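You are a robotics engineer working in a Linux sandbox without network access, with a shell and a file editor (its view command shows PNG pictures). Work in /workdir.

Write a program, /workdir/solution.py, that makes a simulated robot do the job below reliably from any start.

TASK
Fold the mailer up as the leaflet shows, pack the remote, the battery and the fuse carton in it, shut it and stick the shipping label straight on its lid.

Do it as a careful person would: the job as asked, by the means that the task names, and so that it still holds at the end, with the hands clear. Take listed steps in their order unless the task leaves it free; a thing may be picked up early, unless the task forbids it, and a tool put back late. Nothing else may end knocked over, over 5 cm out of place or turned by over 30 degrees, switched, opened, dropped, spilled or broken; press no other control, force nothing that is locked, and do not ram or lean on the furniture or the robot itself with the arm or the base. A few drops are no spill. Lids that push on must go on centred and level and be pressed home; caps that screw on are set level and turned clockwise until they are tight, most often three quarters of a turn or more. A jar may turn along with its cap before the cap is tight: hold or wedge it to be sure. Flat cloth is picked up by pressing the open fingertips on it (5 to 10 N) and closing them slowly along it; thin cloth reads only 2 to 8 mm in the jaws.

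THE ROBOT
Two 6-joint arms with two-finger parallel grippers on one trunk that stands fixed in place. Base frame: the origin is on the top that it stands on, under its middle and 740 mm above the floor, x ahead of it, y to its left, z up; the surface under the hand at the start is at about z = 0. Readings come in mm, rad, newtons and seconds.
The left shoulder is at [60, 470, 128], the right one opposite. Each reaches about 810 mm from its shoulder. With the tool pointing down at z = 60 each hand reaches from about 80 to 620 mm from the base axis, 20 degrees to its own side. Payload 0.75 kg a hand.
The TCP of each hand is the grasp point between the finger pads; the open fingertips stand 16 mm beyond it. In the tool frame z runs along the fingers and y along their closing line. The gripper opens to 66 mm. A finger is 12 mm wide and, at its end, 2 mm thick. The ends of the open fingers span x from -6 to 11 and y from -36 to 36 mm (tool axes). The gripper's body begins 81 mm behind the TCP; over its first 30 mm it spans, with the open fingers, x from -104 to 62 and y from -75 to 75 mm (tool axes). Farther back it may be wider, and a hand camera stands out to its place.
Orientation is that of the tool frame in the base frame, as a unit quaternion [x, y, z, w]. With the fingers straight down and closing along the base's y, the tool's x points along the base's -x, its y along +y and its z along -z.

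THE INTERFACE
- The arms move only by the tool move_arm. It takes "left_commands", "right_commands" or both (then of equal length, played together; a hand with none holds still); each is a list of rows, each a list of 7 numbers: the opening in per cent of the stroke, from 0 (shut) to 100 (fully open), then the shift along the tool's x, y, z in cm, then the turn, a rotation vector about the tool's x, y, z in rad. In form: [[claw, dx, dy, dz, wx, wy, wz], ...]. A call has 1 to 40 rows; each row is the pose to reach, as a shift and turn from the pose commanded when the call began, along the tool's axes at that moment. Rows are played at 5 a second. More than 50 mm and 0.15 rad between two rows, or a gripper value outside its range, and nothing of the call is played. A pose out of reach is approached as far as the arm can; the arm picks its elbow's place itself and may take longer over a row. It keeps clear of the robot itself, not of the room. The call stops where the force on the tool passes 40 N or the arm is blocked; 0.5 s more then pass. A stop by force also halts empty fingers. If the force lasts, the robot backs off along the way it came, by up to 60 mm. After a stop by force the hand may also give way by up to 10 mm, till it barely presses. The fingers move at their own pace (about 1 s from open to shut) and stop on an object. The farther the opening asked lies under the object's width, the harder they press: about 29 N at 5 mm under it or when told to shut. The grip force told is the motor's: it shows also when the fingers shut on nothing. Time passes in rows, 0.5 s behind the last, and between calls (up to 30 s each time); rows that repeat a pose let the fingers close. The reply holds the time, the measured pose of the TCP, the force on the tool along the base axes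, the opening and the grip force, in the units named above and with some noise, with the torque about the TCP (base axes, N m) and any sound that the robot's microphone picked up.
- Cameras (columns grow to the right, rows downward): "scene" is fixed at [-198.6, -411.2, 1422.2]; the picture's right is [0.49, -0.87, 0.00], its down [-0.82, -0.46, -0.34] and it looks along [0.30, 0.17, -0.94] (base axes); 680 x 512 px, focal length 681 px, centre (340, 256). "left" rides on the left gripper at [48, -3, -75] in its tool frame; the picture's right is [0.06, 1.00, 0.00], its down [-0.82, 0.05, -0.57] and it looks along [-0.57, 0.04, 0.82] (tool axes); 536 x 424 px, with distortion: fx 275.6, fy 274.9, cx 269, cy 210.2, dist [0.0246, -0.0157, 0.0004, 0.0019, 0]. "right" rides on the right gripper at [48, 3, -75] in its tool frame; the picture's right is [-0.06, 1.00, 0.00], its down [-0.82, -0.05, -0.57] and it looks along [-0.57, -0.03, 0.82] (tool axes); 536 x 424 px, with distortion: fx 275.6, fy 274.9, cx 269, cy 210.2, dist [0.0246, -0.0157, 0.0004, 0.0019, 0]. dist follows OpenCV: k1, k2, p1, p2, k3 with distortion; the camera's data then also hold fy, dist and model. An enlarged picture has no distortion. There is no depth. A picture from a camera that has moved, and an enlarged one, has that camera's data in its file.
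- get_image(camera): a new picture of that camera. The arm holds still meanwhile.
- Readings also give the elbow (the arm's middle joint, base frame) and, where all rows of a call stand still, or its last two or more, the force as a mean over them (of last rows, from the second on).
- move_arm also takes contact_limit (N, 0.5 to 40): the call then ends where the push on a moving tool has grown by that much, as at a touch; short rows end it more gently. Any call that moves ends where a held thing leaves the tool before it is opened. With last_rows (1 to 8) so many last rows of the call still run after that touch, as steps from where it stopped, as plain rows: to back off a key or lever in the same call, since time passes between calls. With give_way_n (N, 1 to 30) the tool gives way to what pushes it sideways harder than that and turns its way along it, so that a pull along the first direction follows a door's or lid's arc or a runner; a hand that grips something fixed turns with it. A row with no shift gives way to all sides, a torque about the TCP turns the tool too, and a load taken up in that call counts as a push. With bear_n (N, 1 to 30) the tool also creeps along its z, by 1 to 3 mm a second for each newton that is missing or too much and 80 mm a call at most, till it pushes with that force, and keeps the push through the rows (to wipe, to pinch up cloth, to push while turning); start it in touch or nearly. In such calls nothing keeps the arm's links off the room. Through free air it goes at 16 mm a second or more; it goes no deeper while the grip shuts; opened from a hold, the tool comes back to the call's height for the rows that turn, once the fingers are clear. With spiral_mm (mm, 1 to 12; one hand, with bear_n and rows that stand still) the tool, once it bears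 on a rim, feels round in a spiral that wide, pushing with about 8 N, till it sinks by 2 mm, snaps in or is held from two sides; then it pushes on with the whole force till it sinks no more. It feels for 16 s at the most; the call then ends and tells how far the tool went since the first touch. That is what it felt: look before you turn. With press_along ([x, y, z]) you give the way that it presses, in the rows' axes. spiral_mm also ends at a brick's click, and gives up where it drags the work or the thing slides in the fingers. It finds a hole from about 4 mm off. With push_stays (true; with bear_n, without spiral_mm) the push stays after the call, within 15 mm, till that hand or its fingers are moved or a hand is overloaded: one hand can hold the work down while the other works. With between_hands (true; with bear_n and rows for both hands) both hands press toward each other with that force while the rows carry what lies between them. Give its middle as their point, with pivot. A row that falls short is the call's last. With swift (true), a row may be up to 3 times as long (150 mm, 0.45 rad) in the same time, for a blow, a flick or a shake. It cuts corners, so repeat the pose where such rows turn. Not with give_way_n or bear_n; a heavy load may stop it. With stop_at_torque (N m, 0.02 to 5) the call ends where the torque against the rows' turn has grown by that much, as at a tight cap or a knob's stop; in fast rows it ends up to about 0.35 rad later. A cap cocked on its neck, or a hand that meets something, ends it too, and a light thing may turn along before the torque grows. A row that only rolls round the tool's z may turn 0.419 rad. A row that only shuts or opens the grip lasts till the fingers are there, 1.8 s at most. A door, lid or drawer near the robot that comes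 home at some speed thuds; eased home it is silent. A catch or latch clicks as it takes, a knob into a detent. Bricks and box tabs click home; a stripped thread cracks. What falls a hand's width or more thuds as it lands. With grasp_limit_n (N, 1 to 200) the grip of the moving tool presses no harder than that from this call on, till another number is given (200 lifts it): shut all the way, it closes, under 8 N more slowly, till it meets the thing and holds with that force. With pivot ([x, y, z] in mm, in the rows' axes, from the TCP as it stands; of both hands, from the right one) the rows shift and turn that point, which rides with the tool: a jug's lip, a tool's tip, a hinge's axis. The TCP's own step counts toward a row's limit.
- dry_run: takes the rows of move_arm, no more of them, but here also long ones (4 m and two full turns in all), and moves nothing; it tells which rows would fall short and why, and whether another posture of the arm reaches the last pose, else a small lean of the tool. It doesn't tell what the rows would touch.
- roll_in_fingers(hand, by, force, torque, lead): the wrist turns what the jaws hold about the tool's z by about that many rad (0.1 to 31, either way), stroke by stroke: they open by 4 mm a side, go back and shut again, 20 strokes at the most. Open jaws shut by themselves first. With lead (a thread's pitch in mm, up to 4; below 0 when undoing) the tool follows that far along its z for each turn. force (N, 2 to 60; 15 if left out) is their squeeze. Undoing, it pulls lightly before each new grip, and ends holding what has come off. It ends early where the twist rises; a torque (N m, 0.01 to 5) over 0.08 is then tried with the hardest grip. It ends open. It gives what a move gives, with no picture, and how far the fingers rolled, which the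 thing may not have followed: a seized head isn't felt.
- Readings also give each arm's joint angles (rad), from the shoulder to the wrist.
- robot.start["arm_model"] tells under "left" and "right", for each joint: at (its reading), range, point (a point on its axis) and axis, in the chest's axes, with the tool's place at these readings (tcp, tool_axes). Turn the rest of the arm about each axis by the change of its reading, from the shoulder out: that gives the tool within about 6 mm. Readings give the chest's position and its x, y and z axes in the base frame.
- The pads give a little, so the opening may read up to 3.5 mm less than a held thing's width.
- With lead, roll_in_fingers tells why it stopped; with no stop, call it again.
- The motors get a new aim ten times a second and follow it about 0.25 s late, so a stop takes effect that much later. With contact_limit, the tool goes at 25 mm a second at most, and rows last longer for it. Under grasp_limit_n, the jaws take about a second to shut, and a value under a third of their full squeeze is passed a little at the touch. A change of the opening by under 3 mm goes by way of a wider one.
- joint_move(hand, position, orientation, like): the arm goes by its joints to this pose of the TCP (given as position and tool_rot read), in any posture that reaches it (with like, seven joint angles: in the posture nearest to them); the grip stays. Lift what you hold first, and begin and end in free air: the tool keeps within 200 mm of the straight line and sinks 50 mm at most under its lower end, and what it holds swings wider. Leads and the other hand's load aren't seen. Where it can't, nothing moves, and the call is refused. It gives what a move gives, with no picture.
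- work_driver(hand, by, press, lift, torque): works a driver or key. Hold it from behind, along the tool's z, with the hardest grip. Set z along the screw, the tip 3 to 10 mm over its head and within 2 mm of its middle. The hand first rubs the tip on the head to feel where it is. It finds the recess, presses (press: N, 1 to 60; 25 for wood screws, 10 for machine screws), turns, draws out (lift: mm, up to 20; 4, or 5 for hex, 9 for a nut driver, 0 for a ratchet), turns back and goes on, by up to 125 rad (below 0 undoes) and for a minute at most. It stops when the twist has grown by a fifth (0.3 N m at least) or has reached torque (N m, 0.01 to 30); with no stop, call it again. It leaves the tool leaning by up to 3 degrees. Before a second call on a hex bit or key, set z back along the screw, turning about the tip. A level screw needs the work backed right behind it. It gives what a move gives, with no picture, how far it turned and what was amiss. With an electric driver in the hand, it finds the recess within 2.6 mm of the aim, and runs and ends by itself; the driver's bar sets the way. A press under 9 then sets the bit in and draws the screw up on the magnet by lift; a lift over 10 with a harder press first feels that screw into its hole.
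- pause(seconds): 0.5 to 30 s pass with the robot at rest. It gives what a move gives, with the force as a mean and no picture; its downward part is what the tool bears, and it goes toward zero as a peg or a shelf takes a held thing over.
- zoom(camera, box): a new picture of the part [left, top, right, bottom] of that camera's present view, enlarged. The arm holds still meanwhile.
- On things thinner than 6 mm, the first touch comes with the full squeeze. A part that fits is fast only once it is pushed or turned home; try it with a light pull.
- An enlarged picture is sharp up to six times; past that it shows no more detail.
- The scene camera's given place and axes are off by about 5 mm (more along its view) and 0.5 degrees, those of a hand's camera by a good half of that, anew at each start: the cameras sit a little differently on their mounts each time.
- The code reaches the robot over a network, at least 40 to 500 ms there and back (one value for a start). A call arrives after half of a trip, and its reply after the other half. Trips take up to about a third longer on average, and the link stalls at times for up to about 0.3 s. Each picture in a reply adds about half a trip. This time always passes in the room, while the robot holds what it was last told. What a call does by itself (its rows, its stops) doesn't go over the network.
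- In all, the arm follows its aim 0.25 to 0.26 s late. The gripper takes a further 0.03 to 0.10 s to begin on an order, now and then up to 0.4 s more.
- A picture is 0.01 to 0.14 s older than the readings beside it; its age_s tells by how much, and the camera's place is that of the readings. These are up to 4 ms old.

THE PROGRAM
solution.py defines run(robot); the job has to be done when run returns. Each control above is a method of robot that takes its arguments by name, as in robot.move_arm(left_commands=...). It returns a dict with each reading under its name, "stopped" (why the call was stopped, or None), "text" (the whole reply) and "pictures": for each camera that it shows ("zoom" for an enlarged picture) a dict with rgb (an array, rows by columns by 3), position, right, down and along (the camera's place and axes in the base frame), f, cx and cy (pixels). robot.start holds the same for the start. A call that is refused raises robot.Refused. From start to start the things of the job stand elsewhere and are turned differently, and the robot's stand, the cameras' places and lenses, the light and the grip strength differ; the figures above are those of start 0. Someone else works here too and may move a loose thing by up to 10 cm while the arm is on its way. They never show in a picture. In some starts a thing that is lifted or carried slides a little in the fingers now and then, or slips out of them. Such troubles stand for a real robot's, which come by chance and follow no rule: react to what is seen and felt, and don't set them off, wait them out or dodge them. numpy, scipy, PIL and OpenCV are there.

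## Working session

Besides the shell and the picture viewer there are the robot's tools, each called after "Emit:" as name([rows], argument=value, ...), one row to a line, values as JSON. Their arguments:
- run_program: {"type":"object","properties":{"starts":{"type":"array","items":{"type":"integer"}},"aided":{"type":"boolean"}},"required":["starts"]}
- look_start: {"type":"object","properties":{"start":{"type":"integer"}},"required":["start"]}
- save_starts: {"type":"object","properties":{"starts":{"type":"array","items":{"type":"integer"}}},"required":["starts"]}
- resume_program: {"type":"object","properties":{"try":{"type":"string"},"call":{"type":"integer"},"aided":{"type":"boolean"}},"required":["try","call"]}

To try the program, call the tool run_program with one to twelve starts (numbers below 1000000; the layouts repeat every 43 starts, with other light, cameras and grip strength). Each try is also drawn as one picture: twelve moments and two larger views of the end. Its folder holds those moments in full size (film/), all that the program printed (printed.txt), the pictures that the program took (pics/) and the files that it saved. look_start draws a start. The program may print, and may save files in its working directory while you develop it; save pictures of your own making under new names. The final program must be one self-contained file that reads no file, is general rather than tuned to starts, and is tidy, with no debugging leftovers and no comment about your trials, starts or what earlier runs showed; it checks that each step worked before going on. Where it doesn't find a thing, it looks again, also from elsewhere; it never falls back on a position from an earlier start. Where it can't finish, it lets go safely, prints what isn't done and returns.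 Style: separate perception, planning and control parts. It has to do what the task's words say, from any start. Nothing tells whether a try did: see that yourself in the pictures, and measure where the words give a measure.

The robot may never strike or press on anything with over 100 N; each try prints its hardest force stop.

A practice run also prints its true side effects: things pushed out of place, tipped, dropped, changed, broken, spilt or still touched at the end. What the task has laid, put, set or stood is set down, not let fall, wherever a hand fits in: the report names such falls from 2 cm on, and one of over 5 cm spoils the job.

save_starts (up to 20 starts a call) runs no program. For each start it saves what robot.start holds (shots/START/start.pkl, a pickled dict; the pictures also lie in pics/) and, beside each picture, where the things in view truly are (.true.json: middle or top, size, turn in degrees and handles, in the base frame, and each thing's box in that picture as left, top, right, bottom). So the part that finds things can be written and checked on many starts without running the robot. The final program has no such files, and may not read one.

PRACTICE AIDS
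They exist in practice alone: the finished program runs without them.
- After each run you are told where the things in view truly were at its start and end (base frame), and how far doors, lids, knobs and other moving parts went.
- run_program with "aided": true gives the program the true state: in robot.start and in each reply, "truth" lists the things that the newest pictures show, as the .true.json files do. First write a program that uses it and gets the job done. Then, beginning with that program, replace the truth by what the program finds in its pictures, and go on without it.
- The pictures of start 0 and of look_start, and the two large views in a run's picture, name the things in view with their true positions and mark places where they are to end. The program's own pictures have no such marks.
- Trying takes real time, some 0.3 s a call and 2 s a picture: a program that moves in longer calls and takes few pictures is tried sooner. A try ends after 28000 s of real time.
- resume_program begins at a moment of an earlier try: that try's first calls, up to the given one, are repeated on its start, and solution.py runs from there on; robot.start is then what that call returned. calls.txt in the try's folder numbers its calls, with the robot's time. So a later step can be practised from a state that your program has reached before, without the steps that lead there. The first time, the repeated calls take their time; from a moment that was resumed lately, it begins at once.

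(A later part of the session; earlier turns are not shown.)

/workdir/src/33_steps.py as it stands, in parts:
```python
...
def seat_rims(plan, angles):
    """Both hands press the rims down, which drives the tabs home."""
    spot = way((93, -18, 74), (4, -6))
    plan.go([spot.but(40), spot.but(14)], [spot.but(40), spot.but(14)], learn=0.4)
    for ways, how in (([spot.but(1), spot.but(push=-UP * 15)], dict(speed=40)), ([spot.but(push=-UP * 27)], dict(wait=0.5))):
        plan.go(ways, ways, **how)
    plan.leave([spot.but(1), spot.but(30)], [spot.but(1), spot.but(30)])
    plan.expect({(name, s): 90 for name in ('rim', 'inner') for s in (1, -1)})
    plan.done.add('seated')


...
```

```bash
cd /workdir && cat src/50_job.py tools/dry.py tools/layouts.py mk.sh tools/last.sh
```

```text
# ======================================================================
# The job: look, do the next step, look whether it worked
# ======================================================================
class Job:
    TRIES = 4

    def __init__(self, robot):
        self.rig, self.tries, self.rounds = Rig(robot), Counter(), []
        self.mailer = self.label = self.fixed = None
        self.items = {}

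    def count(self, *what, most=TRIES):
        self.tries[what] += 1
        if self.tries[what] > most:
            raise CannotGoOn('this kept failing: ' + ' '.join(what).replace('_', ' '))

    @property
    def room(self):
        return furnish(self.fixed, self.items, self.label)

    def go_home(self):
        self.rig.move({hand: [HOME.on_side_of(hand).placed(self.station)] for hand in HANDS}, FAST, 0.73, by_joints=True)

    @property
    def station(self):
        """The mailer's frame, as far as that is one to work in."""
        x, y, yaw = pose_of(self.mailer.frame)
        off = wrap(yaw - BEST_STATION[2])
        return on_table(*np.clip((x, y), STATIONS.min(0)[:2], STATIONS.max(0)[:2]), BEST_STATION[2] + off * (abs(off) < 0.45))

    # ---- Looking
    def look_from(self, ways, frame):
        views = []
        for w in ways:
            self.rig.move({hand: [w.on_side_of(hand).placed(frame)] for hand in HANDS}, FAST, learn=0.4 * (w is not HOME))
            views += [self.rig.look(hand) for hand in HANDS]
        return views

    def calibrate(self, views):
        """Learns the arms' errors from views of the flat mailer, and with them its exact place."""
        rig = self.rig
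        self.rounds.append([])
        for _ in range(2):
            found = [(view, locate_camera(view, self.mailer.frame)) for view in views]
            self.rounds[-1] = [(view.hand, view.q, *place) for view, place in found if place]
            models, shift = fit_arms(self.rounds, {hand: rig[hand].mount for hand in HANDS})
            self.mailer = Mailer(shift @ self.mailer.frame)
            for hand, arm in rig.arms.items():
                arm.model, arm.aim = models[hand], Way(models[hand].frame(arm.wanted), arm.aim.opening)
            for view in views:
                view.frame = rig[view.hand].camera(view.q)
            if len(self.rounds[-1]) > 0.8 * len(views):
                break

    def survey(self):
        """Finds the mailer, the items, the label and the free table."""
        rig, middle = self.rig, on_table(*BEST_STATION)
        views, overviews = [], []
        for w in SURVEY:
            views += self.look_from([w], middle)
            if w in (SURVEY[0], SURVEY[-1]):
                overviews.append(rig.overview())
        for hand, arm in rig.arms.items():
            arm.mount = fit_mount([view for view in views if view.hand == hand], arm.mount, STROKE)
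        for view in views:
            rig.hide_fingers(view)
        blank = next(filter(None, map(find_blank, overviews + [rig.scene] + views)), None)
        if blank is None:
            raise CannotGoOn('the mailer is not to be seen')
        self.mailer = Mailer(blank)
        self.calibrate(views)
        located = next(filter(None, (locate_camera(view, self.mailer.frame, 0.15) for view in overviews)), None)
        for view in overviews + [rig.scene] if located else ():
            view.frame = located[0]
        views += overviews
        found = {name: self.search(name, views) for name in (*ITEMS, 'label')}
        self.label, self.items = found.pop('label'), found
        self.fixed = fixtures(clear_table(views + [rig.scene]), self.mailer, self.items, self.label)

    def search(self, name, views):
        """A thing's rough frame; more views from elsewhere are added till it shows."""
        for w in [None, *WIDE_SURVEY, SURVEY[0], SURVEY[-1]]:
            if w:
                self.go_home()
                views += self.look_from([w], on_table(*BEST_STATION)) + [self.rig.overview()]
            frame = search_thing(views, name)
            if frame:
                return frame
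        raise CannotGoOn(f'the {name} is not to be seen')

    def look_closely(self, hand, name, rough, height, camera):
        """A thing's exact frame, or None, from a hand's camera over where it was last seen."""
        viewpoint = best_viewpoint(with_mailer(self.room, self.mailer), hand, rough.p, height, camera)
        if np.linalg.norm(viewpoint.frame.p - self.rig[hand].frame.p) > 200:
            self.rig.swing(hand, near_shoulder(hand, viewpoint, 220))
        self.rig.swing(hand, viewpoint)
        return find_thing(self.rig.look(hand), name)

    def withdraw(self, hand):
        aim = self.rig[hand].aim
        self.rig.move({hand: [aim.but(max(110 - aim.frame.p[2], 0)), near_shoulder(hand, aim, 220)]}, FAST)
        self.go_home()

    def observe(self, expected):
        """Sees from both hands where the mailer stands and how far its creases are folded."""
        before, self.mailer = self.mailer, expected
        if any(np.linalg.norm(self.rig[hand].aim.frame.p - HOME.on_side_of(hand).placed(self.station).frame.p) > 30 for hand in HANDS):
            self.go_home()
        self.mailer = fit_mailer([self.rig.look(hand) for hand in HANDS], expected, before)

    # ---- Items
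    def pick_up(self, name):
        """Grips an item and lifts it a little. Gives the hand, the item's frame on the table and the hand's lean."""
        rig, height = self.rig, 170
        while True:
            self.count('pick up', name, most=14)
            last = self.items[name]
            hand, frame, lean = best_item_grip(with_mailer(self.room, self.mailer), name, last)
            seen = self.look_closely(hand, name, frame, height, frame.yaw / DEG + 90)
            if seen is None:
                if height == 170:
                    self.withdraw(hand)
                    self.items[name] = self.search(name, [rig.overview()])
                    self.go_home()
                height = 170
                continue
            self.items[name] = seen
            if height == 170 or np.linalg.norm(seen.p - last.p) > 15:
                height = 85
                continue
            frame = on_table(*seen.p[:2], frame.yaw + wrap(2 * (seen.yaw - frame.yaw)) / 2)
            grip, width = item_grip(lean).placed(frame), ITEMS[name][0]
            rig.swing(hand, grip.but(35), learn=0.4)
            rig.move({hand: [grip]}, speed=60)
            rig.move({hand: [grip.but(opening=width - 5)]})
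            rig.move({hand: [grip.but(32, width - 5)]}, speed=100)
            if self.holds(hand, name):
                return hand, frame, lean
            rig.move({hand: [grip.but(2, width - 5)] + [grip.but(2)] * 3 + [grip.but(60)]}, speed=100)
            height = 170

    def holds(self, hand, name):
        return -4.2 < self.rig[hand].width - ITEMS[name][0] < 3

    def clear_items(self, wanted):
        """Sets aside the items that lie where these points have to go."""
        for name in self.items:
            if self.room.only(name).gaps(wanted).min() < 14:
                hand, frame, lean = self.pick_up(name)
                place = parking_place(with_mailer(self.room, self.mailer), name, hand, frame, lean, wanted[wanted[:, 2] < 35])
                grip = item_grip(lean).but(opening=ITEMS[name][0] - 5).placed(place)
                self.rig.move({hand: [grip.but(30)]})
                self.rig.move({hand: [grip.but(0.5)]}, speed=60)
                self.rig.move({hand: [grip.but(0.5, STROKE)]})
                self.items[name] = place
                self.withdraw(hand)

    def pack(self):
        rig = self.rig
        while self.items:
            name = next(iter(self.items))
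            self.count('pack', name)
            hand, _, lean = self.pick_up(name)
            way_in, put = packing_ways(name, hand, lean)
            way_in, put = [w.placed(self.mailer.frame) for w in way_in], put.placed(self.mailer.frame)
            rig.move({hand: [near_shoulder(hand, rig[hand].aim, 110)]})
            rig.swing(hand, way_in[0])
            if self.holds(hand, name):
                rig.move({hand: way_in[1:-1]}, learn=0.3)
                self.note(hand)
                rig.move({hand: way_in[-1:]}, speed=90, learn=0.3)
                rig.move({hand: [put]}, speed=40)
                if self.holds(hand, name):
                    del self.items[name]
                rig.move({hand: [put.but(opening=put.opening + 11)]})
                rig.move({hand: [w.but(opening=put.opening + 11) for w in way_in[::-1]]}, FAST)
            self.observe(self.mailer)

    def note(self, hand):
        pass

    # ---- Folding
    def slide_to(self, goal):
        """Moves the mailer to a pose, after the items that are in its way or in that of the coming steps."""
        while np.linalg.norm(wrap((pose_of(self.mailer.frame) - goal) / (1000, 1000, 1)) * (1000, 1000, 150)) > 12:
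            self.count('slide the mailer', most=14)
            mailer, flat = self.mailer, self.mailer.angles['front'] < WALL_STILL_UP
            path = slide_path(self.room, mailer, goal)
            fixed = self.room.without(*ITEMS)
            end, moves = cage(fixed, path) if flat else tow(fixed, mailer, path)
            if not moves:
                return
            later = [carried(swept(plans[0].ways()), goal[None])[0] for plans, _ in coming_steps(mailer)]
            self.clear_items(np.concatenate([*carried(mailer.points(), path), *(swept(ways) for ways, _ in moves), *later]))
            self.rig.perform(moves)
            self.observe(mailer.changed(on_table(*path[end])))

    def set_up(self):
        """Brings the flat mailer to where both arms can work on it, and calibrates them there."""
        self.go_home()
        self.slide_to(best_station(self.room.without(*ITEMS), self.mailer))
        pose = pose_of(self.station)[None]
        ways = [w for w in CLOSE_SURVEY if w is HOME or self.room.slack({hand: [w.on_side_of(hand)] for hand in HANDS}, pose)[0] > 0]
        self.calibrate(self.look_from(ways, self.station))

    def best_plan(self, pose):
        fixed = self.room.without(*ITEMS)
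        return max(((fixed.slack(plan.ways(), pose[None])[0], plan) for plan in next_plans(self.mailer)), key=lambda pair: pair[0])

    def do_step(self, step):
        slack, plan = self.best_plan(pose_of(self.mailer.frame))
        if slack < 0 and step is not press_lid and self.mailer.angles['lid'] < 30:
            goal = best_station(self.room.without(*ITEMS), self.mailer)
            if self.best_plan(goal)[0] > slack + 5:
                self.slide_to(goal)
                slack, plan = self.best_plan(pose_of(self.mailer.frame))
        self.count(step.__name__, plan.hand)
        self.clear_items(self.mailer.frame(swept(plan.ways())))
        clicks = self.rig.clicks
        try:
            self.rig.perform(plan.moves, self.mailer.frame)
        except Blocked:
            self.rig.let_go()
        self.observe(self.mailer.changed(None, plan.result))
        if step is not roll_side or self.side_is_shut(plan.hand, self.rig.clicks > clicks):
            self.mailer.done |= plan.done

    def side_is_shut(self, hand, clicked):
        angles = as_seen_by(hand, self.mailer.angles)
        return angles[OUTER] > 80 and angles[RIM] + angles[INNER] > (150 if clicked else 168)

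    def fold(self):
        while (step := next_step(self.mailer)[0]) not in (crease_lid, tuck_in, press_lid, None):
            self.do_step(step)

    def shut(self):
        while step := next_step(self.mailer)[0]:
            self.do_step(step)

    # ---- The label
    def stick(self):
        rig, refused = self.rig, []
        while True:
            self.count('take the label', most=6)
            hand = min(HANDS, key=lambda hand: np.linalg.norm(self.label.p - SHOULDER[hand]))
            seen = self.look_closely(hand, 'label', self.label, 100, -90 * SIDE[hand])
            if seen is None:
                self.withdraw(hand)
                self.label = self.search('label', [rig.overview()])
                continue
            self.label = seen
            options = [option for option in label_options(self.room, seen, self.mailer) if option[1:3] not in refused]
            if not options:
                raise CannotGoOn('no hand can get at the label')
            if options[0][1] != hand:
                self.withdraw(hand)
            _, hand, grip, turns = options[0]
            near, pinch, off = ([w.placed(seen) for w in ways] for ways in peel_label(*grip))
            rig.swing(hand, near_shoulder(hand, near[0], 240))
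            rig.move({hand: near}, learn=0.4)
            if np.linalg.norm(rig[hand].frame.p - near[-1].frame.p) < 7:
                break
            refused.append((hand, grip))
            rig.move({hand: near[:1]})
            self.withdraw(hand)
        self.note(hand)
        rig.move({hand: pinch}, speed=35)
        rig.move({hand: off}, speed=40)
        plan = Plan(hand)
        stick_label(plan, label_place(self.mailer) @ on_table(0, 0, turns * np.pi), *grip[1:])
        rig.move({hand: [near_shoulder(hand, off[-1], 240)]})
        rig.swing(hand, plan.ways()[hand][0].but(30).placed(self.mailer.frame))
        self.note(OTHER[hand])
        rig.perform(plan.moves, self.mailer.frame)
        self.observe(self.mailer)


def run(robot):
    job = Job(robot)
    stages = [(job.survey, 'finding the things'), (job.set_up, 'placing the mailer'), (job.fold, 'folding the mailer'),
              (job.pack, 'packing the items'), (job.shut, 'shutting the lid'), (job.stick, 'sticking the label on')]
    for i, (stage, _) in enumerate(stages):
        try:
            stage()
        except (CannotGoOn, Blocked, robot.Refused) as reason:
            print(f'Stopped: {reason}. Not done: {", ".join(name for _, name in stages[i:])}.')
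            job.rig.let_go()
            return
"""plays src on a perfect robot with true things; reports moves, clearances and joint limits.  dry.py [-v] starts"""
import sys,os,pickle,time,glob,json,traceback,numpy as np
V='-v' in sys.argv
src=''.join(open(f).read() for f in sorted(glob.glob('/workdir/src/*.py'))); exec(compile(src,'solution.py','exec')); LINES=src.splitlines()
np.set_printoptions(precision=0,suppress=True,linewidth=200)
def truth(n):
    T={}
    for f in sorted(glob.glob(f'/workdir/shots/{n}/pics/*.true.json')):
        d=json.load(open(f))
        for t in (d if isinstance(d,list) else d['things']): T[t['name']]=t
    return T
class Solid:
    def __init__(s,c,step=14): s.faces=np.unique(ConvexHull(c).equations.round(4),axis=0); s.points=wire(np.array(c,float),step)
    def gap(s,p): return (p@s.faces[:,:3].T+s.faces[:,3]).max(1).min()
GS=[Solid(g) for g in GRIPPER]; FS={s:Solid(FINGER*(1,s,1)) for s in(1,-1)}
PS={n:Solid([(u,v,z) for u,v in p[3] for z in(0,CARD)],8) for n,p in PANELS.items()}
def parts(w): return [(w.frame,s) for s in GS]+[(w.frame@Frame((0,s*w.opening/2,0)),f) for s,f in FS.items()]
def gapb(A,B):
    g=[]
    for a,b in((A,B),(B,A)):
        p=np.concatenate([f(s.points) for f,s in a]); g+=[s.gap(f.local(p)) for f,s in b]
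    return min(g)
class Fake:
    class Refused(Exception): pass
    def __init__(s,n): s.start=pickle.load(open(f'/workdir/shots/{n}/start.pkl','rb')); s.t=0; s.n=0
    def move_arm(s,**k):
        s.t+=len(k['left_commands'])/5+.8; s.n+=1; r=dict(s.start); r['stopped']=None; r['text']='time_s'
        for h in HANDS:
            a=job.rig[h]; F=forward(h,a.wanted); r[h+'_position']=F.p; r[h+'_tool_rot']=Rotation.from_matrix(F.R).as_quat(); r[h+'_width']=a.aim.opening+2
        return r
trace=[]; oc=Arm.command
def command(a,w): r=oc(a,w); trace.append((a.hand,w,a.wanted)); return r
Arm.command=command
om=Rig.move; moving=set()
def move(rig,ways,*a,**k):
    trace.clear(); om(rig,ways,*a,**k); o=''
    P={h:[(w,q) for hh,w,q in trace if hh==h] for h in HANDS}
    g=min([gapb(parts(a),parts(b)) for (a,_),(b,_) in list(zip(*P.values()))[::-2] if np.linalg.norm(a.frame.p-b.frame.p)<330]+[99])
    if g<(15 if V else 6): o+=f' HANDS {g:.0f}'
    for h in ways:
        Q=np.array([q for _,q in P[h]])
        for j in range(6):
            if Q[:,j].min()<[-3,-1.75,.3,-3,.17,-3][j] or Q[:,j].max()>JOINT_HIGH[j]+.03: o+=f' {h[0]}q{j} {Q[:,j].min():.2f}..{Q[:,j].max():.2f}'
        if len(Q)>1 and np.abs(np.diff(Q,axis=0)).max()>.6: o+=f' {h[0]}jump {np.abs(np.diff(Q,axis=0)).max():.2f}'
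        pts=np.concatenate([w.points() for w,_ in P[h]])
        for n in('tall','bases','feeder'):
            g=ROOM.only(n).gaps(pts).min()
            if g<4 and not(n=='feeder' and stage=='stick'): o+=f' {h[0]}:{n} {g:.0f}'
        m=job.mailer
        for n in PANELS:
            c=n; mv=False
            while c: mv|=c in moving; c=PANELS[c][0]
            fr=panel_frame(n,m.angles)
            if mv or np.allclose(fr.R,np.eye(3)) or (moving and not V): continue
            if PS[n].gap((m.frame@fr).local(pts))>25: continue
            g=min(gapb(parts(w),[(m.frame@fr,PS[n])]) for w,_ in P[h])
            if g<(3 if V else 0): o+=f' {h[0]}:{n} {g:.0f}'
    if o:
        f=[f for f in traceback.extract_stack() if f.filename=='solution.py'][-1]
        print('   !',WHERE[0] if f.name=='perform' else f.name+': '+LINES[f.lineno-1].strip()[:45],'->',o)
Rig.move=move; WHERE=['']; TAG={}
og=Plan.go
def go(p,*a,**k):
    og(p,*a,**k); f=sys._getframe(1)
    while f.f_code.co_name in('hold','leave'): f=f.f_back
    TAG[id(p.moves[-1][0])]=(p,f.f_code.co_name+': '+LINES[f.f_lineno-1].strip()[:50])
Plan.go=go; op=Rig.perform
def perform(rig,moves,frame=Frame()):
    for mv in moves:
        p,WHERE[0]=TAG.get(id(mv[0]),(None,'slide')); moving.clear()
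        moving.update(['x']+[k for k,v in p.result.items() if abs(v-job.mailer.angles[k])>20] if p else ['floor']); op(rig,[mv],frame)
    moving.clear(); LOG.append(WHERE[0].split(':')[0][:9]+(f'({p.hand[0]}{job.room.slack(p.ways(),pose_of(job.mailer.frame)[None])[0]:.0f})' if p else ''))
Rig.perform=perform
Rig.look=lambda *a:None
def find_thing(v,n): return job.label if n=='label' else job.items[n]
def spy(name,fmt):
    f=globals()[name]
    def g(*a):
        t=time.time(); r=f(*a); LOG.append(fmt(r,*a)+(f'[{time.time()-t:.1f}s]' if V else '')); return r
    globals()[name]=g
spy('best_station',lambda r,*a:f'STATION{r*(1,1,1/DEG)}'); spy('parking_place',lambda r,*a:f'PARK {a[1][:3]}{r.p[:2]}')
spy('label_options',lambda r,*a:f'LABEL {r[0][0]:.0f}{r[0][1:]}' if r else 'NOLABEL'); spy('cage',lambda r,ro,p:f'cage{r[0]}/{len(p)-1}')
spy('slide_path',lambda r,ro,m,g:f'path{ro.without(*ITEMS).gaps(carried(m.points(),r[2:])).min():.0f}')
for n in map(int,[a for a in sys.argv[1:] if a!='-v']):
    fake=Fake(n); job=Job(fake); T=truth(n); F=lambda k,z=0:on_table(*T[k]['centre'][:2],T[k]['yaw']*DEG,z); LOG=[]; TAG.clear()
    job.mailer=Mailer(F('mailer')); job.items={k:F(k) for k in ITEMS}; job.label=F('shipping label',75)
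    g=map_grid(0); v=job.rig.scene; tab=clear_table([v])
    ys,xs=np.nonzero(cv2.morphologyEx(tab.astype('u1'),cv2.MORPH_OPEN,np.ones((5,5)))); clear=cv2.fillConvexPoly(np.zeros(MAP_SHAPE,'u1'),cv2.convexHull(np.c_[xs,ys].astype('i4')),1)>0
    if n not in(5,37): clear|=(g[...,0]>-80)&(g[...,0]<690)&(abs(g[...,1])<560)
    if 'leaflet' in T: clear&=~map_area(F('leaflet')(rectangle(T['leaflet']['size'])))
    else:
        w=cv2.morphologyEx((v.from_above((v.brightness>105)&~v.table&~v.card,g)&((g[...,0]>440)|(g[...,0]<0))).astype('u1'),cv2.MORPH_CLOSE,np.ones((25,25)))>0; clear&=~w
    job.fixed=fixtures(clear,job.mailer,job.items,job.label); ROOM=job.room
    try:
        for stage in('set_up','fold','pack','shut','stick'): getattr(job,stage)()
    except CannotGoOn as e: LOG.append('FAIL '+str(e))
    print(n,' '.join(LOG).replace('.]',']').replace('. ',' '),f't={fake.t:.0f} calls={fake.n}',flush=True)
import sys,json,pickle,glob
sys.path.insert(0,'/workdir')
from solution import *
def truth(n):
    T={}
    for f in sorted(glob.glob(f'/workdir/shots/{n}/pics/*.true.json')):
        d=json.load(open(f))
        for t in (d if isinstance(d,list) else d['things']): T[t['name']]=t
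    return T
if __name__=='__main__':
  tiles=[]
  for n in range(43):
    T=truth(n); S=pickle.load(open(f'/workdir/shots/{n}/start.pkl','rb')); v=View(S['pictures']['scene'])
    k=4.
    y,x=np.meshgrid(np.arange(680,-680,-k),np.arange(850,-200,-k)); g=np.stack([x,y,0*x],-1)
    im=v.from_above(v.rgb,g).clip(0,255).astype('u1')[...,::-1].copy()
    P=lambda p:np.round(np.c_[(680-p[:,1])/k,(850-p[:,0])/k]).astype('i4')
    def F(t): return on_table(*t['centre'][:2],t['yaw']*DEG)
    def rect(w,h,dy=0): return np.array([[-w/2,-h/2+dy,0],[w/2,-h/2+dy,0],[w/2,h/2+dy,0],[-w/2,h/2+dy,0]])
    row=f'{n:2d}'
    for name,c in(('mailer',(0,200,255)),('remote',(0,255,255)),('battery',(255,255,255)),('fuse carton',(255,150,0)),('shipping label',(0,0,255))):
        if name not in T: row+=f' | {name[:3]} ---'; continue
        t=T[name]; row+=f" | {t['centre'][0]:4.0f} {t['centre'][1]:4.0f} {t['yaw']:4.0f}"
        o=np.c_[BLANK,0*BLANK[:,0]] if name=='mailer' else rect(*t['size'][:2])
        cv2.polylines(im,[P(F(t)(o))],1,c)
        if 'ship' in name: cv2.polylines(im,[P(F(t)(rect(120,118,42.5)))],1,c)
    print(row,[k for k in T if not k.startswith('mailer') and k not in('remote','battery','fuse carton','shipping label')])
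    cv2.putText(im,str(n),(5,20),0,.7,(255,255,255),2); tiles.append(im)
  for i in range(0,43,15):
    t=tiles[i:i+15]; t+=[0*t[0]]*(15-len(t))
    cv2.imwrite(f'/tmp/lay{i//15}.png',np.vstack([np.hstack(t[j:j+5]) for j in(0,5,10)]))
#!/bin/bash
cd /workdir; cat src/*.py "$@" > solution.py; python3 -m py_compile solution.py; date
#!/bin/bash
cd /workdir; N=$(ls runs | tail -1 | cut -c1-3); for R in runs/${N}_*; do echo "== $R"; grep -v '^ *$' $R/printed.txt | cut -c1-${1:-260}; done; date
```

```bash
cd /workdir && sed -i 's/^Rig.look=lambda \*a:None/Rig.look=lambda *a:None; Job.calibrate=lambda *a:None/' tools/dry.py && time timeout 550 python3 tools/dry.py -v 22 2>&1 | cut -c1-260 | tail -70
```

```text
   ! raise_back: plan.go([grip(a, 0) for a in (10, 20, 32, 45)], sp ->  l:front -2
   ! raise_back: plan.go([grip(10, 0).but(), grip(0, 0)], speed=60) ->  l:front -3
   ! fold_ears: plan.go([behind(a, force=2.3 * (a > 10)) for a in  ->  l:back -8 l:lid -5 l:('wing', -1) -14
   ! fold_ears: plan.go([behind(a) for a in (130, 108, 86, 65)] +  ->  l:back 3 l:lid 3 l:('wing', -1) -8
   ! fold_ears: plan.go([behind(a, force=2.3 * (a > 10)) for a in  ->  l:('wing', -1) -9
   ! fold_ears: plan.go([behind(a) for a in (130, 108, 86, 65)] +  ->  l:('wing', -1) -8
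   ! fold_ears: plan.go([behind(a, force=2.3 * (a > 10)) for a in  ->  r:lid 0 r:('wing', 1) -10
   ! fold_ears: plan.go([behind(a) for a in (130, 108, 86, 65)] +  ->  r:('wing', 1) -1
   ! break_side: plan.go(helper=[helper], speed=speed) ->  l:front -3
   ! break_side: plan.go(helper=[grip(0, 30)]) ->  l:front -3
   ! roll_side: plan.go([under(a, curl, u, 1.4) for a, u in ((30,  ->  HANDS 10
   ! square_walls: plan.go(helper=[nudge(75, 100), nudge(66), nudge(9 ->  l:front 1
   ! square_walls: plan.go(helper=[nudge(78), nudge(80, 105), way((13 ->  l:front 1
   ! square_walls: plan.go(helper=[found.but(opening=0)]) ->  l:('back ear', -1) -1
   ! square_walls: plan.go(helper=[ear_grip(wall, 88, 0).but(push=-UP ->  l:('back ear', -1) -2
   ! roll_side: plan.go([tip(-1, *spot) for spot in ((50, 70, 18,  ->  r:('front ear', 1) 1
   ! roll_side: plan.go([tip(-1, *spot) for spot in ((69, 38, 2, 3 ->  r:('front ear', 1) 1
   ! roll_side: plan.go([tip(0, 95, 35, 4, 0)]) ->  r:('front ear', 1) -1
   ! roll_side: plan.go([tip(0, 95, 35, 4, 0, down=force) for forc ->  r:('front ear', 1) -1
   ! roll_side: plan.go([tip(0, 95, 35, -12, 0, down=24)], turn=0. ->  r:('front ear', 1) -2
   ! roll_side: plan.go([tip(0, 95, 35, -8, 16, down=0)]) ->  r:('front ear', 1) -1
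   ! break_side: plan.go(helper=[helper], speed=speed) ->  r:front -4
   ! break_side: plan.go(helper=[helper], speed=speed) ->  r:front -2
   ! break_side: plan.go([under(a, 5, u, force, -25) for a, u, forc ->  r:front -4
   ! break_side: plan.go([under(40, 0, 228), under(20, 0, 236)], [g ->  r:front -4
   ! roll_side: plan.hold(pin, 25) ->  r:('inner', 1) 2
   ! roll_side: plan.go([under(a, curl, u, 1.4) for a, u in ((30,  ->  HANDS 10 r:('inner', 1) 2
   ! roll_side: plan.go([tip(1, 52, 80, 22, 20, 1), tip(1, 52, 80, ->  r:('inner', 1) 2
   ! roll_side: plan.go([tip(-1, 52, 80, 20, 66), tip(-1, 54, 78,  ->  r:('inner', 1) 2
   ! roll_side: plan.go(helper=[pin, pin.but(6), way((75, -8, 85), ->  r:('rim', 1) 2 r:('inner', 1) 2
   ! roll_side: plan.go([tip(-1, *spot) for spot in ((50, 70, 18,  ->  l:('front ear', -1) -1
   ! roll_side: plan.go([tip(-1, *spot) for spot in ((69, 38, 2, 3 ->  l:('front ear', -1) -1
   ! roll_side: plan.go([tip(0, 95, 35, 4, 0)]) ->  l:('back ear', -1) 3 l:('front ear', -1) -3
   ! roll_side: plan.go([tip(0, 95, 35, 4, 0, down=force) for forc ->  l:('back ear', -1) 3 l:('front ear', -1) -3
   ! roll_side: plan.go([tip(0, 95, 35, -12, 0, down=24)], turn=0. ->  l:('back ear', -1) 2 l:('front ear', -1) -5
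   ! roll_side: plan.go([tip(0, 95, 35, -8, 16, down=0)]) ->  l:('front ear', -1) 0
   ! seat_rims: plan.go([spot.but(40), spot.but(14)], [spot.but(40 ->  HANDS -9
   ! seat_rims: plan.go(ways, ways, **how) ->  HANDS -9 l:('outer', -1) 1 l:('rim', -1) -0 l:('inner', -1) 1 r:('outer', 1) 1 r:('rim', 1) -0 r:('inner', 1) 1
   ! seat_rims: plan.go(ways, ways, **how) ->  HANDS -9 l:('outer', -1) 1 l:('rim', -1) -0 l:('inner', -1) 1 r:('outer', 1) 1 r:('rim', 1) -0 r:('inner', 1) 1
   ! seat_rims: plan.leave([spot.but(1), spot.but(30)], [spot.but( ->  HANDS -9 l:('outer', -1) 2 l:('rim', -1) 0 l:('inner', -1) 2 r:('outer', 1) 2 r:('rim', 1) 0 r:('inner', 1) 2
   ! fold_wing: plan.go([behind(a, 48 * np.sin(a * DEG) + 5 + (160 ->  l:lid 2
   ! fold_wing: plan.go([behind(a, 48 * np.sin(a * DEG) + 5 + (160 ->  r:lid 2
   ! pack: rig.move({hand: [w.but(opening=put.opening +  ->  l:('wing', -1) 2
   ! pack: rig.move({hand: [put.but(opening=put.opening  ->  l:('rim', 1) 3 l:('inner', 1) 2
   ! pack: rig.move({hand: [w.but(opening=put.opening +  ->  l:('wing', 1) 0
   ! crease_lid: plan.hold(RIM_PIN, 26) ->  r:('outer', 1) 1 r:('rim', 1) -1 r:('inner', 1) 2
   ! crease_lid: plan.go([on_tuck(rise, bent, np.interp(rise, (0, 9 ->  r:('outer', 1) 1 r:('rim', 1) -1 r:('inner', 1) 2
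   ! crease_lid: plan.go([on_tuck(rise, max(tuck, bent), 48, (32, - ->  r:('outer', 1) 1 r:('rim', 1) -1 r:('inner', 1) 2
   ! crease_lid: plan.go([on_tuck(rise, tuck, 48, (32, -5)) for ris ->  r:('outer', 1) 1 r:('rim', 1) -1 r:('inner', 1) 2
   ! crease_lid: plan.go([on_edge(50, 20, 0, 25), on_edge(34, 28, 8 ->  r:('outer', 1) 1 r:('rim', 1) -1 r:('inner', 1) 2
   ! crease_lid: plan.go([on_edge(*stage) for stage in ((34, 34, 8) ->  r:('outer', 1) 1 r:('rim', 1) -1 r:('inner', 1) 2
   ! crease_lid: plan.go([on_edge(52, 90, -8, 1), on_edge(47, 66, - ->  r:('outer', 1) 1 r:('rim', 1) -1 r:('inner', 1) 2
   ! crease_lid: plan.leave([way((130, -115, 160), (25, -8))], [RIM ->  r:('outer', 1) 1 r:('rim', 1) -1 r:('inner', 1) 2
   ! tuck_in: plan.hold(RIM_PIN, 26) ->  r:('outer', 1) 1 r:('rim', 1) -1 r:('inner', 1) 2
   ! tuck_in: plan.go([on_tuck(rise, tuck, 46, (32, np.interp(tu ->  r:('outer', 1) 1 r:('rim', 1) -1 r:('inner', 1) 2
   ! tuck_in: plan.go([on_tuck(23, 85, 42, (32, -22), 0, 88), wa ->  r:('outer', 1) 1 r:('rim', 1) -1 r:('inner', 1) 2
   ! tuck_in: plan.leave([way((120, -95, 170), (15, -10))], [RIM ->  r:('outer', 1) 1 r:('rim', 1) -1 r:('inner', 1) 2
   ! tuck_in: plan.hold(RIM_PIN, 26) ->  r:('outer', 1) 1 r:('rim', 1) -1 r:('inner', 1) 2
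   ! tuck_in: plan.go([on_tuck(rise, tuck, 46, (32, np.interp(tu ->  l:front 1 l:lid -3 l:tuck -6 r:('outer', 1) 1 r:('rim', 1) -1 r:('inner', 1) 2
   ! tuck_in: plan.go([on_tuck(23, 85, 42, (32, -22), 0, 88), wa ->  l:tuck -1 r:('outer', 1) 1 r:('rim', 1) -1 r:('inner', 1) 2
   ! tuck_in: plan.leave([way((120, -95, 170), (15, -10))], [RIM ->  r:('outer', 1) 1 r:('rim', 1) -1 r:('inner', 1) 2
   ! tuck_in: plan.hold(RIM_PIN, 26) ->  r:('outer', 1) 1 r:('rim', 1) -1 r:('inner', 1) 2
   ! tuck_in: plan.go([on_tuck(rise, tuck, 46, (32, np.interp(tu ->  l:front 1 l:lid -3 l:tuck -6 r:('outer', 1) 1 r:('rim', 1) -1 r:('inner', 1) 2
   ! tuck_in: plan.go([on_tuck(23, 85, 42, (32, -22), 0, 88), wa ->  l:tuck -1 r:('outer', 1) 1 r:('rim', 1) -1 r:('inner', 1) 2
   ! tuck_in: plan.leave([way((120, -95, 170), (15, -10))], [RIM ->  r:('outer', 1) 1 r:('rim', 1) -1 r:('inner', 1) 2
   ! tuck_in: plan.hold(RIM_PIN, 26) ->  r:('outer', 1) 1 r:('rim', 1) -1 r:('inner', 1) 2
   ! tuck_in: plan.go([on_tuck(rise, tuck, 46, (32, np.interp(tu ->  l:front 1 l:lid -3 l:tuck -6 r:('outer', 1) 1 r:('rim', 1) -1 r:('inner', 1) 2
   ! tuck_in: plan.go([on_tuck(23, 85, 42, (32, -22), 0, 88), wa ->  l:tuck -1 r:('outer', 1) 1 r:('rim', 1) -1 r:('inner', 1) 2
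   ! tuck_in: plan.leave([way((120, -95, 170), (15, -10))], [RIM ->  r:('outer', 1) 1 r:('rim', 1) -1 r:('inner', 1) 2
22 STATION[300  75 -83][1.6s] path72[0.0s] cage11/11[0.2s] PARK rem[536 316][0.9s] slide raise_fro(r22) raise_bac(l14) fold_ears(l4) STATION[255  60 -90][0.8s] path93[0.1s] PARK fus[120 280][0.9s] slide fold_ears(r21) roll_side(r25) roll_side(l3) seat_rims(l86
real	0m14.241s
user	0m13.589s
sys	0m0.531s
```

```bash
cd /workdir && sed -i 's/spot = way((93, -18, 74), (4, -6))/spot = way((93, -18, 74), (11, -6))/; s/plan.expect({.lid.: 68, .tuck.: 85})/plan.expect({'"'lid': 70, 'tuck': 98"'})/' src/33_steps.py && (timeout 550 python3 tools/dry.py $(seq 0 2 42) > /tmp/d0.txt 2>&1 & timeout 550 python3 tools/dry.py $(seq 1 2 42) > /tmp/d1.txt 2>&1; wait); grep -hv '^   !' /tmp/d0.txt /tmp/d1.txt | sort -n | sed 's/raise_fro/F/g;s/raise_bac/B/g;s/fold_ears/E/g;s/roll_side/R/g;s/seat_rims/S/g;s/fold_wing/W/g;s/crease_li/C/g;s/tuck_in/T/g;s/press_lid/P/g;s/STATION/@/g;s/PARK //g;s/  */ /g' | cut -c1-400
```

```text
0 @[300 75 -83] path6 cage18/31 rem[304 421] fus[416 374] slide path75 cage19/19 slide F(r22) B(l27) E(l15) E(r24) R(r25) R(l13) S(l75) W(l10) W(r5) C(l21) T(r50) P(l75) LABEL -29('right', (55, -25, 0), 0) stick_lab(r-25) t=682 calls=254
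1 @[300 60 -83] path10 cage21/35 bat[ 78 267] fus[351 402] slide path44 cage1/20 slide path49 cage0/20 @[300 60 -83] path49 cage0/20 F(l-107) @[270 45 -83] path50 slide B(l30) E(l14) E(r13) R(l41) R(r20) S(l85) W(l22) W(r23) C(l11) T(r19) P(l82) LABEL -19('right', (60, 0, 0), 0) stick_lab(r-19) t=689 calls=263
2 @[300 60 -83] path18 cage19/49 rem[ 72 259] bat[251 401] slide path46 cage26/34 slide path98 cage16/16 slide F(r21) B(l36) E(l17) E(r12) R(l22) R(r18) S(l80) W(l23) @[285 0 -97] path172 slide W(r25) C(r21) T(l29) P(r79) LABEL -24('right', (45, 45, 180), 0) stick_lab(r-1) t=721 calls=267
3 @[300 60 -83] path35 cage14/14 rem[452 339] bat[599 271] slide F(r21) B(l17) E(l4) E(r42) R(l23) R(r18) S(l80) W(l23) W(r50) C(l24) T(r45) P(l80) LABEL -23('right', (55, -25, 0), 0) stick_lab(r-11) t=675 calls=251
4 @[ 255 45 -111] path-17 cage11/11 slide F(l29) B(r2) E(l3) @[255 90 -83] path64 bat[349 401] fus[100 268] slide E(r11) R(r17) R(l8) S(l83) W(l9) W(r22) C(l21) T(l28) P(l83) LABEL -21('right', (55, 25, 180), 0) stick_lab(r-16) t=663 calls=257
5 @[300 -60 -97] path-44 cage0/28 @[300 -60 -97] path-44 cage0/28 F(l-277) @[270 -30 -90] path-44 bat[ 252 -487] slide B(r16) @[ 240 -105 -90] path58 slide E(l15) @[270 -30 -90] path71 slide E(r22) R(l31) R(r15) S(l51) @[ 330 -165 -69] path163 slide W(l18) @[285 -30 -90] path172 slide W(r34) C(r15) T(l29) P(l40) LABEL -22('left', (55, -25, 0), 0) stick_lab(l-17) t=720 calls=274
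6 @[285 75 -83] path39 cage15/15 rem[374 431] slide F(r7) B(l37) E(l11) E(r12) R(r29) R(l19) S(l81) W(l15) W(r30) C(l22) T(r39) P(l81) LABEL -18('right', (60, 0, 0), 0) stick_lab(r-16) t=630 calls=238
7 @[285 120 -83] path7 cage13/13 rem[573 334] bat[283 472] slide F(r13) B(l4) @[285 45 -83] path73 slide E(l18) @[ 255 60 -104] path46 slide E(r-21) @[270 75 -83] path48 slide R(l27) R(r20) S(l40) W(l19) @[ 240 60 -104] path109 slide W(r26) C(l12) T(l11) P(r43) LABEL -18('right', (60, 0, 0), 0) stick_lab(r7) t=743 calls=283
8 @[300 60 -83] path33 cage15/15 rem[467 317] bat[ 95 257] slide F(r21) B(l36) E(l15) @[255 90 -83] path64 slide E(r18) R(r44) R(l8) S(l83) W(l9) @[255 45 -97] path136 slide W(r19) C(l16) T(l21) P(r52) LABEL -24('right', (55, -25, 180), 0) stick_lab(r-20) t=713 calls=265
9 @[ 240 60 -104] path35 cage15/15 bat[ 85 270] slide F(l13) B(r13) E(l10) @[255 90 -83] path64 fus[411 338] slide E(r25) R(r14) R(l8) S(l83) W(l9) W(r26) C(l21) T(l28) P(l59) LABEL -21('right', (55, 25, 180), 0) stick_lab(r-16) t=658 calls=256
10 @[300 60 -83] path24 cage14/14 rem[614 288] bat[ 94 250] slide F(r21) B(l19) E(l17) @[255 60 -90] path100 slide E(r20) R(r50) R(l3) S(l86) W(l7) W(r26) C(l14) T(l21) P(l66) LABEL -23('right', (55, 25, 0), 0) stick_lab(r-20) t=672 calls=257
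11 @[300 75 -83] path34 cage16/16 rem[ 94 245] slide F(r22) B(l19) E(l14) @[270 60 -97] path95 slide E(r-2) R(r15) @[255 -90 -97] path41 slide R(l44) S(l63) W(l26) W(r9) C(r18) T(r28) P(r83) LABEL -18('right', (60, 0, 0), 0) stick_lab(r-7) t=675 calls=255
12 @[315 60 -83] path43 cage15/15 rem[524 335] slide F(r36) B(l23) E(l4) @[270 90 -83] path74 bat[106 287] slide E(r16) R(l14) R(r11) S(l82) W(l5) W(r27) C(l20) T(l37) P(l82) LABEL -22('right', (60, 0, 0), 0) stick_lab(r-22) t=688 calls=260
13 @[315 90 -76] path-12 cage15/15 rem[467 372] slide F(r33) @[270 120 -90] path16 slide B(l15) @[315 60 -83] path79 slide E(l15) @[255 120 -90] path58 slide E(r15) R(r12) @[285 0 -90] path77 slide R(l26) S(l89) W(l33) W(r16) C(l18) T(r29) P(r79) LABEL -18('right', (60, 0, 0), 0) stick_lab(r-2) t=683 calls=266
14 @[300 60 -83] path-17 cage9/13 rem[483 315] bat[ 84 280] fus[294 400] slide path88 cage11/11 slide F(r21) B(l31) E(l15) E(r54) R(l22) R(r18) S(l80) W(l23) W(r16) C(l24) T(r45) P(l80) LABEL -18('right', (60, 0, 0), 0) stick_lab(r-10) t=713 calls=269
15 @[300 60 -83] path70 cage11/11 rem[499 319] slide F(r21) B(l25) E(l15) E(r60) R(l23) R(r18) S(l80) W(l23) W(r30) C(l24) T(r45) P(l80) LABEL -22('right', (60, 0, 0), 0) stick_lab(r-10) t=625 calls=239
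16 @[300 90 -90] path51 cage0/13 @[300 90 -90] path51 cage0/13 F(r-17) @[240 90 -97] path51 slide B(l14) E(l12) @[ 255 30 -111] path50 slide E(r-19) R(r2) @[ 255 -90 -104] path41 slide R(l15) S(l40) W(l21) W(r14) @[285 15 -97] path88 slide C(l22) T(r29) P(r67) LABEL -23('right', (55, -25, 0), 0) stick_lab(r2) t=669 calls=253
17 @[300 60 -83] path86 cage12/12 rem[494 332] fus[391 384] slide F(r21) B(l36) E(l15) E(r28) R(l23) R(r18) S(l80) W(l23) W(r6) C(l24) T(r45) P(l80) LABEL -21('right', (55, 25, 180), 0) stick_lab(r-10) t=660 calls=250
18 @[300 75 -76] path-42 cage12/32 bat[483 413] fus[480 509] slide path-38 cage18/24 slide path13 cage2/14 slide path21 cage0/13 @[300 75 -76] path21 cage0/13 F(r-46) @[240 90 -97] path24 slide B(l24) E(l12) @[240 105 -90] path58 slide E(r3) R(r42) @[ 240 -105 -104] path25 slide R(l24) S(l68) W(l15) W(r3) C(r8) T(r15) P(r68) LABEL -21('right', (55, 25, 0), 0) stick_lab(r6) t=734 calls=282
19 @[300 60 -83] path47 cage14/14 rem[350 417] bat[552 287] slide F(r21) B(l14) E(l17) @[270 60 -83] path96 slide E(r18) R(l38) R(r26) S(l84) W(l25) W(r19) C(l15) T(l22) P(l84) LABEL -18('right', (60, 0, 0), 0) stick_lab(r-16) t=687 calls=258
20 @[300 60 -83] path20 cage16/16 bat[438 326] fus[548 302] slide F(r21) B(l21) E(l15) E(r27) R(l8) R(r18) S(l80) W(l23) W(r34) C(l24) T(r45) P(l80) LABEL -18('right', (60, 0, 0), 0) stick_lab(r-10) t=672 calls=251
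21 @[300 60 -83] path16 cage11/11 rem[515 317] fus[408 382] slide F(r21) B(l31) E(l4) E(r30) R(l23) R(r18) S(l80) W(l23) W(r20) C(l24) T(r45) P(l80) LABEL -18('right', (60, 0, 0), 0) stick_lab(r-10) t=661 calls=250
22 @[300 75 -83] path72 cage11/11 rem[536 316] slide F(r22) B(l14) E(l4) @[255 60 -90] path93 fus[120 280] slide E(r21) R(r25) R(l3) S(l86) W(l7) W(r26) C(l14) T(l21) P(l66) LABEL -23('right', (55, 25, 0), 0) stick_lab(r-20) t=664 calls=257
23 @[300 60 -83] path59 cage12/12 rem[558 297] bat[ 88 211] slide F(r21) B(l19) E(l17) E(r33) R(l23) R(r18) S(l80) W(l23) W(r34) C(l24) T(r45) P(l80) LABEL -18('right', (60, 0, 0), 0) stick_lab(r-10) t=668 calls=252
24 @[315 75 -83] path37 cage0/11 @[315 75 -83] path37 cage0/11 F(r-27) @[270 75 -76] path33 rem[ 66 175] bat[273 424] fus[476 352] slide B(l16) E(l4) E(r4) R(l13) R(r3) S(l70) W(l23) @[285 30 -90] path134 slide W(r16) C(r18) T(r29) P(r54) LABEL -18('right', (60, 0, 0), 0) stick_lab(r-2) t=698 calls=270
25 @[300 120 -90] path32 cage11/11 bat[289 466] fus[485 353] slide F(r17) B(l14) @[ 255 -75 -104] path22 slide E(l42) @[240 105 -90] path35 slide E(r10) R(r42) @[270 -60 -97] path36 slide R(l26) S(l69) W(l27) W(r20) C(r15) T(r22) P(r84) LABEL -18('right', (60, 0, 0), 0) stick_lab(r-17) t=708 calls=272
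26 @[300 60 -83] path8 cage18/28 bat[ 34 145] slide path29 cage1/17 slide path33 cage0/17 @[300 60 -83] path33 cage0/17 F(r-60) @[285 45 -83] path33 slide B(l32) E(l11) @[240 120 -83] path32 rem[371 378] fus[291 431] slide E(r16) R(r22) @[300 0 -90] path55 slide R(l20) S(l42) W(l42) @[ 285 0 -111] path120 slide W(r14) C(r19) T(r24) P(r69) LABEL -21('right', (55, -25, 180), 0) stick_lab(r-17) t=789
27 @[300 60 -83] path103 cage14/14 rem[498 321] bat[385 391] fus[271 397] slide F(r21) B(l26) E(l15) E(r64) R(l22) R(r18) S(l80) W(l23) W(r56) C(l24) T(r45) P(l80) LABEL -23('right', (55, -25, 0), 0) stick_lab(r-11) t=681 calls=262
28 @[ 270 90 -104] path-12 cage14/14 bat[280 442] slide F(r13) B(r13) E(l4) @[255 90 -90] path68 fus[288 541] slide E(r16) R(r17) @[270 -60 -97] path28 slide R(l26) S(l46) W(l27) W(r21) C(r15) T(r22) P(r84) LABEL -18('right', (60, 0, 0), 0) stick_lab(r-17) t=681 calls=265
29 @[315 75 -83] path43 cage4/18 bat[102 230] slide path58 cage16/16 slide F(r37) B(l5) E(l16) E(r11) R(l7) @[ 285 60 -104] path44 slide R(r21) S(l77) W(l14) W(r21) C(l19) T(r18) P(l30) LABEL -18('right', (60, 0, 0), 0) stick_lab(r2) t=679 calls=252
30 @[300 60 -83] path41 cage15/15 rem[436 359] fus[524 310] slide F(r21) B(l25) E(l15) E(r64) R(l23) R(r18) S(l80) W(l23) W(r23) C(l24) T(r45) P(l80) LABEL -18('right', (60, 0, 0), 0) stick_lab(r-10) t=691 calls=253
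31 @[300 60 -83] path31 cage17/17 rem[267 436] fus[477 320] slide F(r21) B(l36) E(l15) E(r22) R(l22) R(r18) S(l80) W(l23) W(r33) C(l24) T(r45) P(l80) LABEL -18('right', (60, 0, 0), 0) stick_lab(r-10) t=644 calls=249
32 @[300 60 -83] path-2 cage15/15 rem[416 359] slide F(r21) B(l36) E(l15) @[255 135 -83] path32 fus[292 455] slide E(r11) R(r15) @[255 -90 -97] path61 slide R(l44) S(l83) W(l26) W(r9) C(r21) T(r28) P(r83) LABEL -18('right', (60, 0, 180), 0) stick_lab(r-7) t=728 calls=268
33 @[300 60 -83] path26 cage16/16 rem[466 322] bat[ 98 211] fus[317 411] slide F(r21) B(l36) E(l15) E(r64) R(l23) R(r18) S(l80) W(l23) W(r40) C(l24) T(r45) P(l80) LABEL -26('right', (35, 65, 180), 0) stick_lab(r-10) t=699 calls=261
34 @[ 270 90 -104] path42 cage11/11 rem[491 337] fus[294 451] slide F(r13) B(r12) E(l13) @[270 90 -69] path50 slide E(r9) R(l8) @[285 30 -90] path21 slide R(r25) S(l88) W(l34) W(r35) C(l24) T(l30) P(r54) LABEL -18('right', (60, 0, 0), 0) stick_lab(r-2) t=685 calls=265
35 @[300 60 -83] path10 cage15/15 rem[615 296] bat[ 25 182] fus[254 414] slide F(r21) B(l31) E(l17) E(r17) R(l23) R(r18) S(l80) W(l23) @[300 30 -90] path187 slide W(r14) C(l25) T(r44) P(l83) LABEL -18('right', (60, 0, 0), 0) stick_lab(r12) t=735 calls=272
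36 @[285 75 -83] path36 cage12/12 rem[625 281] bat[480 319] slide F(r7) B(l21) E(l11) E(r14) R(r29) R(l19) S(l81) W(l15) W(r12) C(l22) T(r39) P(l81) LABEL -18('right', (60, 0, 0), 0) stick_lab(r-16) t=689 calls=255
37 @[300 -90 -90] path-59 cage0/30 @[300 -90 -90] path-59 cage0/30 F(l-335) @[255 -75 -83] path-59 rem[ 557 -295] fus[ 322 -494] slide B(r16) @[ 240 -150 -90] path29 slide E(l2) @[255 -30 -90] path44 slide E(r14) R(l16) R(r16) S(l16) @[ 285 -165 -69] path138 slide W(l3) @[270 -60 -83] path145 slide W(r23) C(r14) T(r17) P(l35) LABEL -19('left', (60, 0, 180), 0) stick_lab(l-13) t=749 calls=285
38 @[300 75 -83] path11 cage11/11 rem[541 327] bat[418 378] slide F(r22) B(l18) E(l15) E(r9) R(r25) R(l8) S(l75) W(l10) @[285 15 -90] path172 slide W(r15) C(r24) T(r32) P(l82) LABEL -18('right', (60, 0, 0), 0) stick_lab(r-6) t=699 calls=263
39 @[285 75 -83] path-6 cage2/39 rem[ 53 259] bat[249 423] slide path-14 cage0/38 @[285 75 -83] path-14 cage0/38 F(l-315) @[285 75 -83] path15 slide B(l15) E(l11) @[285 165 -83] path38 bat[309 483] slide E(r6) @[270 75 -83] path32 slide R(l27) R(r18) S(l32) W(l19) @[ 300 165 -111] path132 slide W(r9) C(l8) T(l8) P(l8) LABEL -24('left', (45, -45, 180), 0) stick_lab(l9) t=789 calls=294
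40 @[240 120 -97] path21 cage0/14 @[240 120 -97] path21 cage0/14 F(r-14) @[270 90 -76] path22 bat[ 54 225] slide B(l12) @[ 240 30 -111] path16 slide E(l37) @[ 240 75 -104] path27 slide E(r-22) R(r10) @[270 60 -83] path95 slide R(l38) S(l40) W(l25) @[ 240 60 -104] path106 slide W(r26) C(l12) T(l11) P(r43) LABEL -18('right', (60, 0, 0), 0) stick_lab(r7) t=679 calls=268
41 @[300 60 -83] path-8 cage11/11 rem[569 310] bat[259 414] slide F(r21) B(l13) E(l15) @[240 120 -83] path32 bat[279 454] slide E(r16) R(r22) @[ 255 -90 -104] path61 slide R(l15) S(l70) W(l21) W(r11) C(r9) T(r16) P(r70) LABEL -21('right', (55, -25, 180), 0) stick_lab(r-11) t=737 calls=280
42 @[300 60 -83] path67 cage11/11 bat[562 291] slide F(r21) B(l19) E(l13) E(r29) R(l6) R(r18) S(l80) W(l23) @[285 0 -97] path172 slide W(r15) C(r21) T(l29) P(r79) LABEL -18('right', (60, 0, 0), 0) stick_lab(r-5) t=648 calls=246
```

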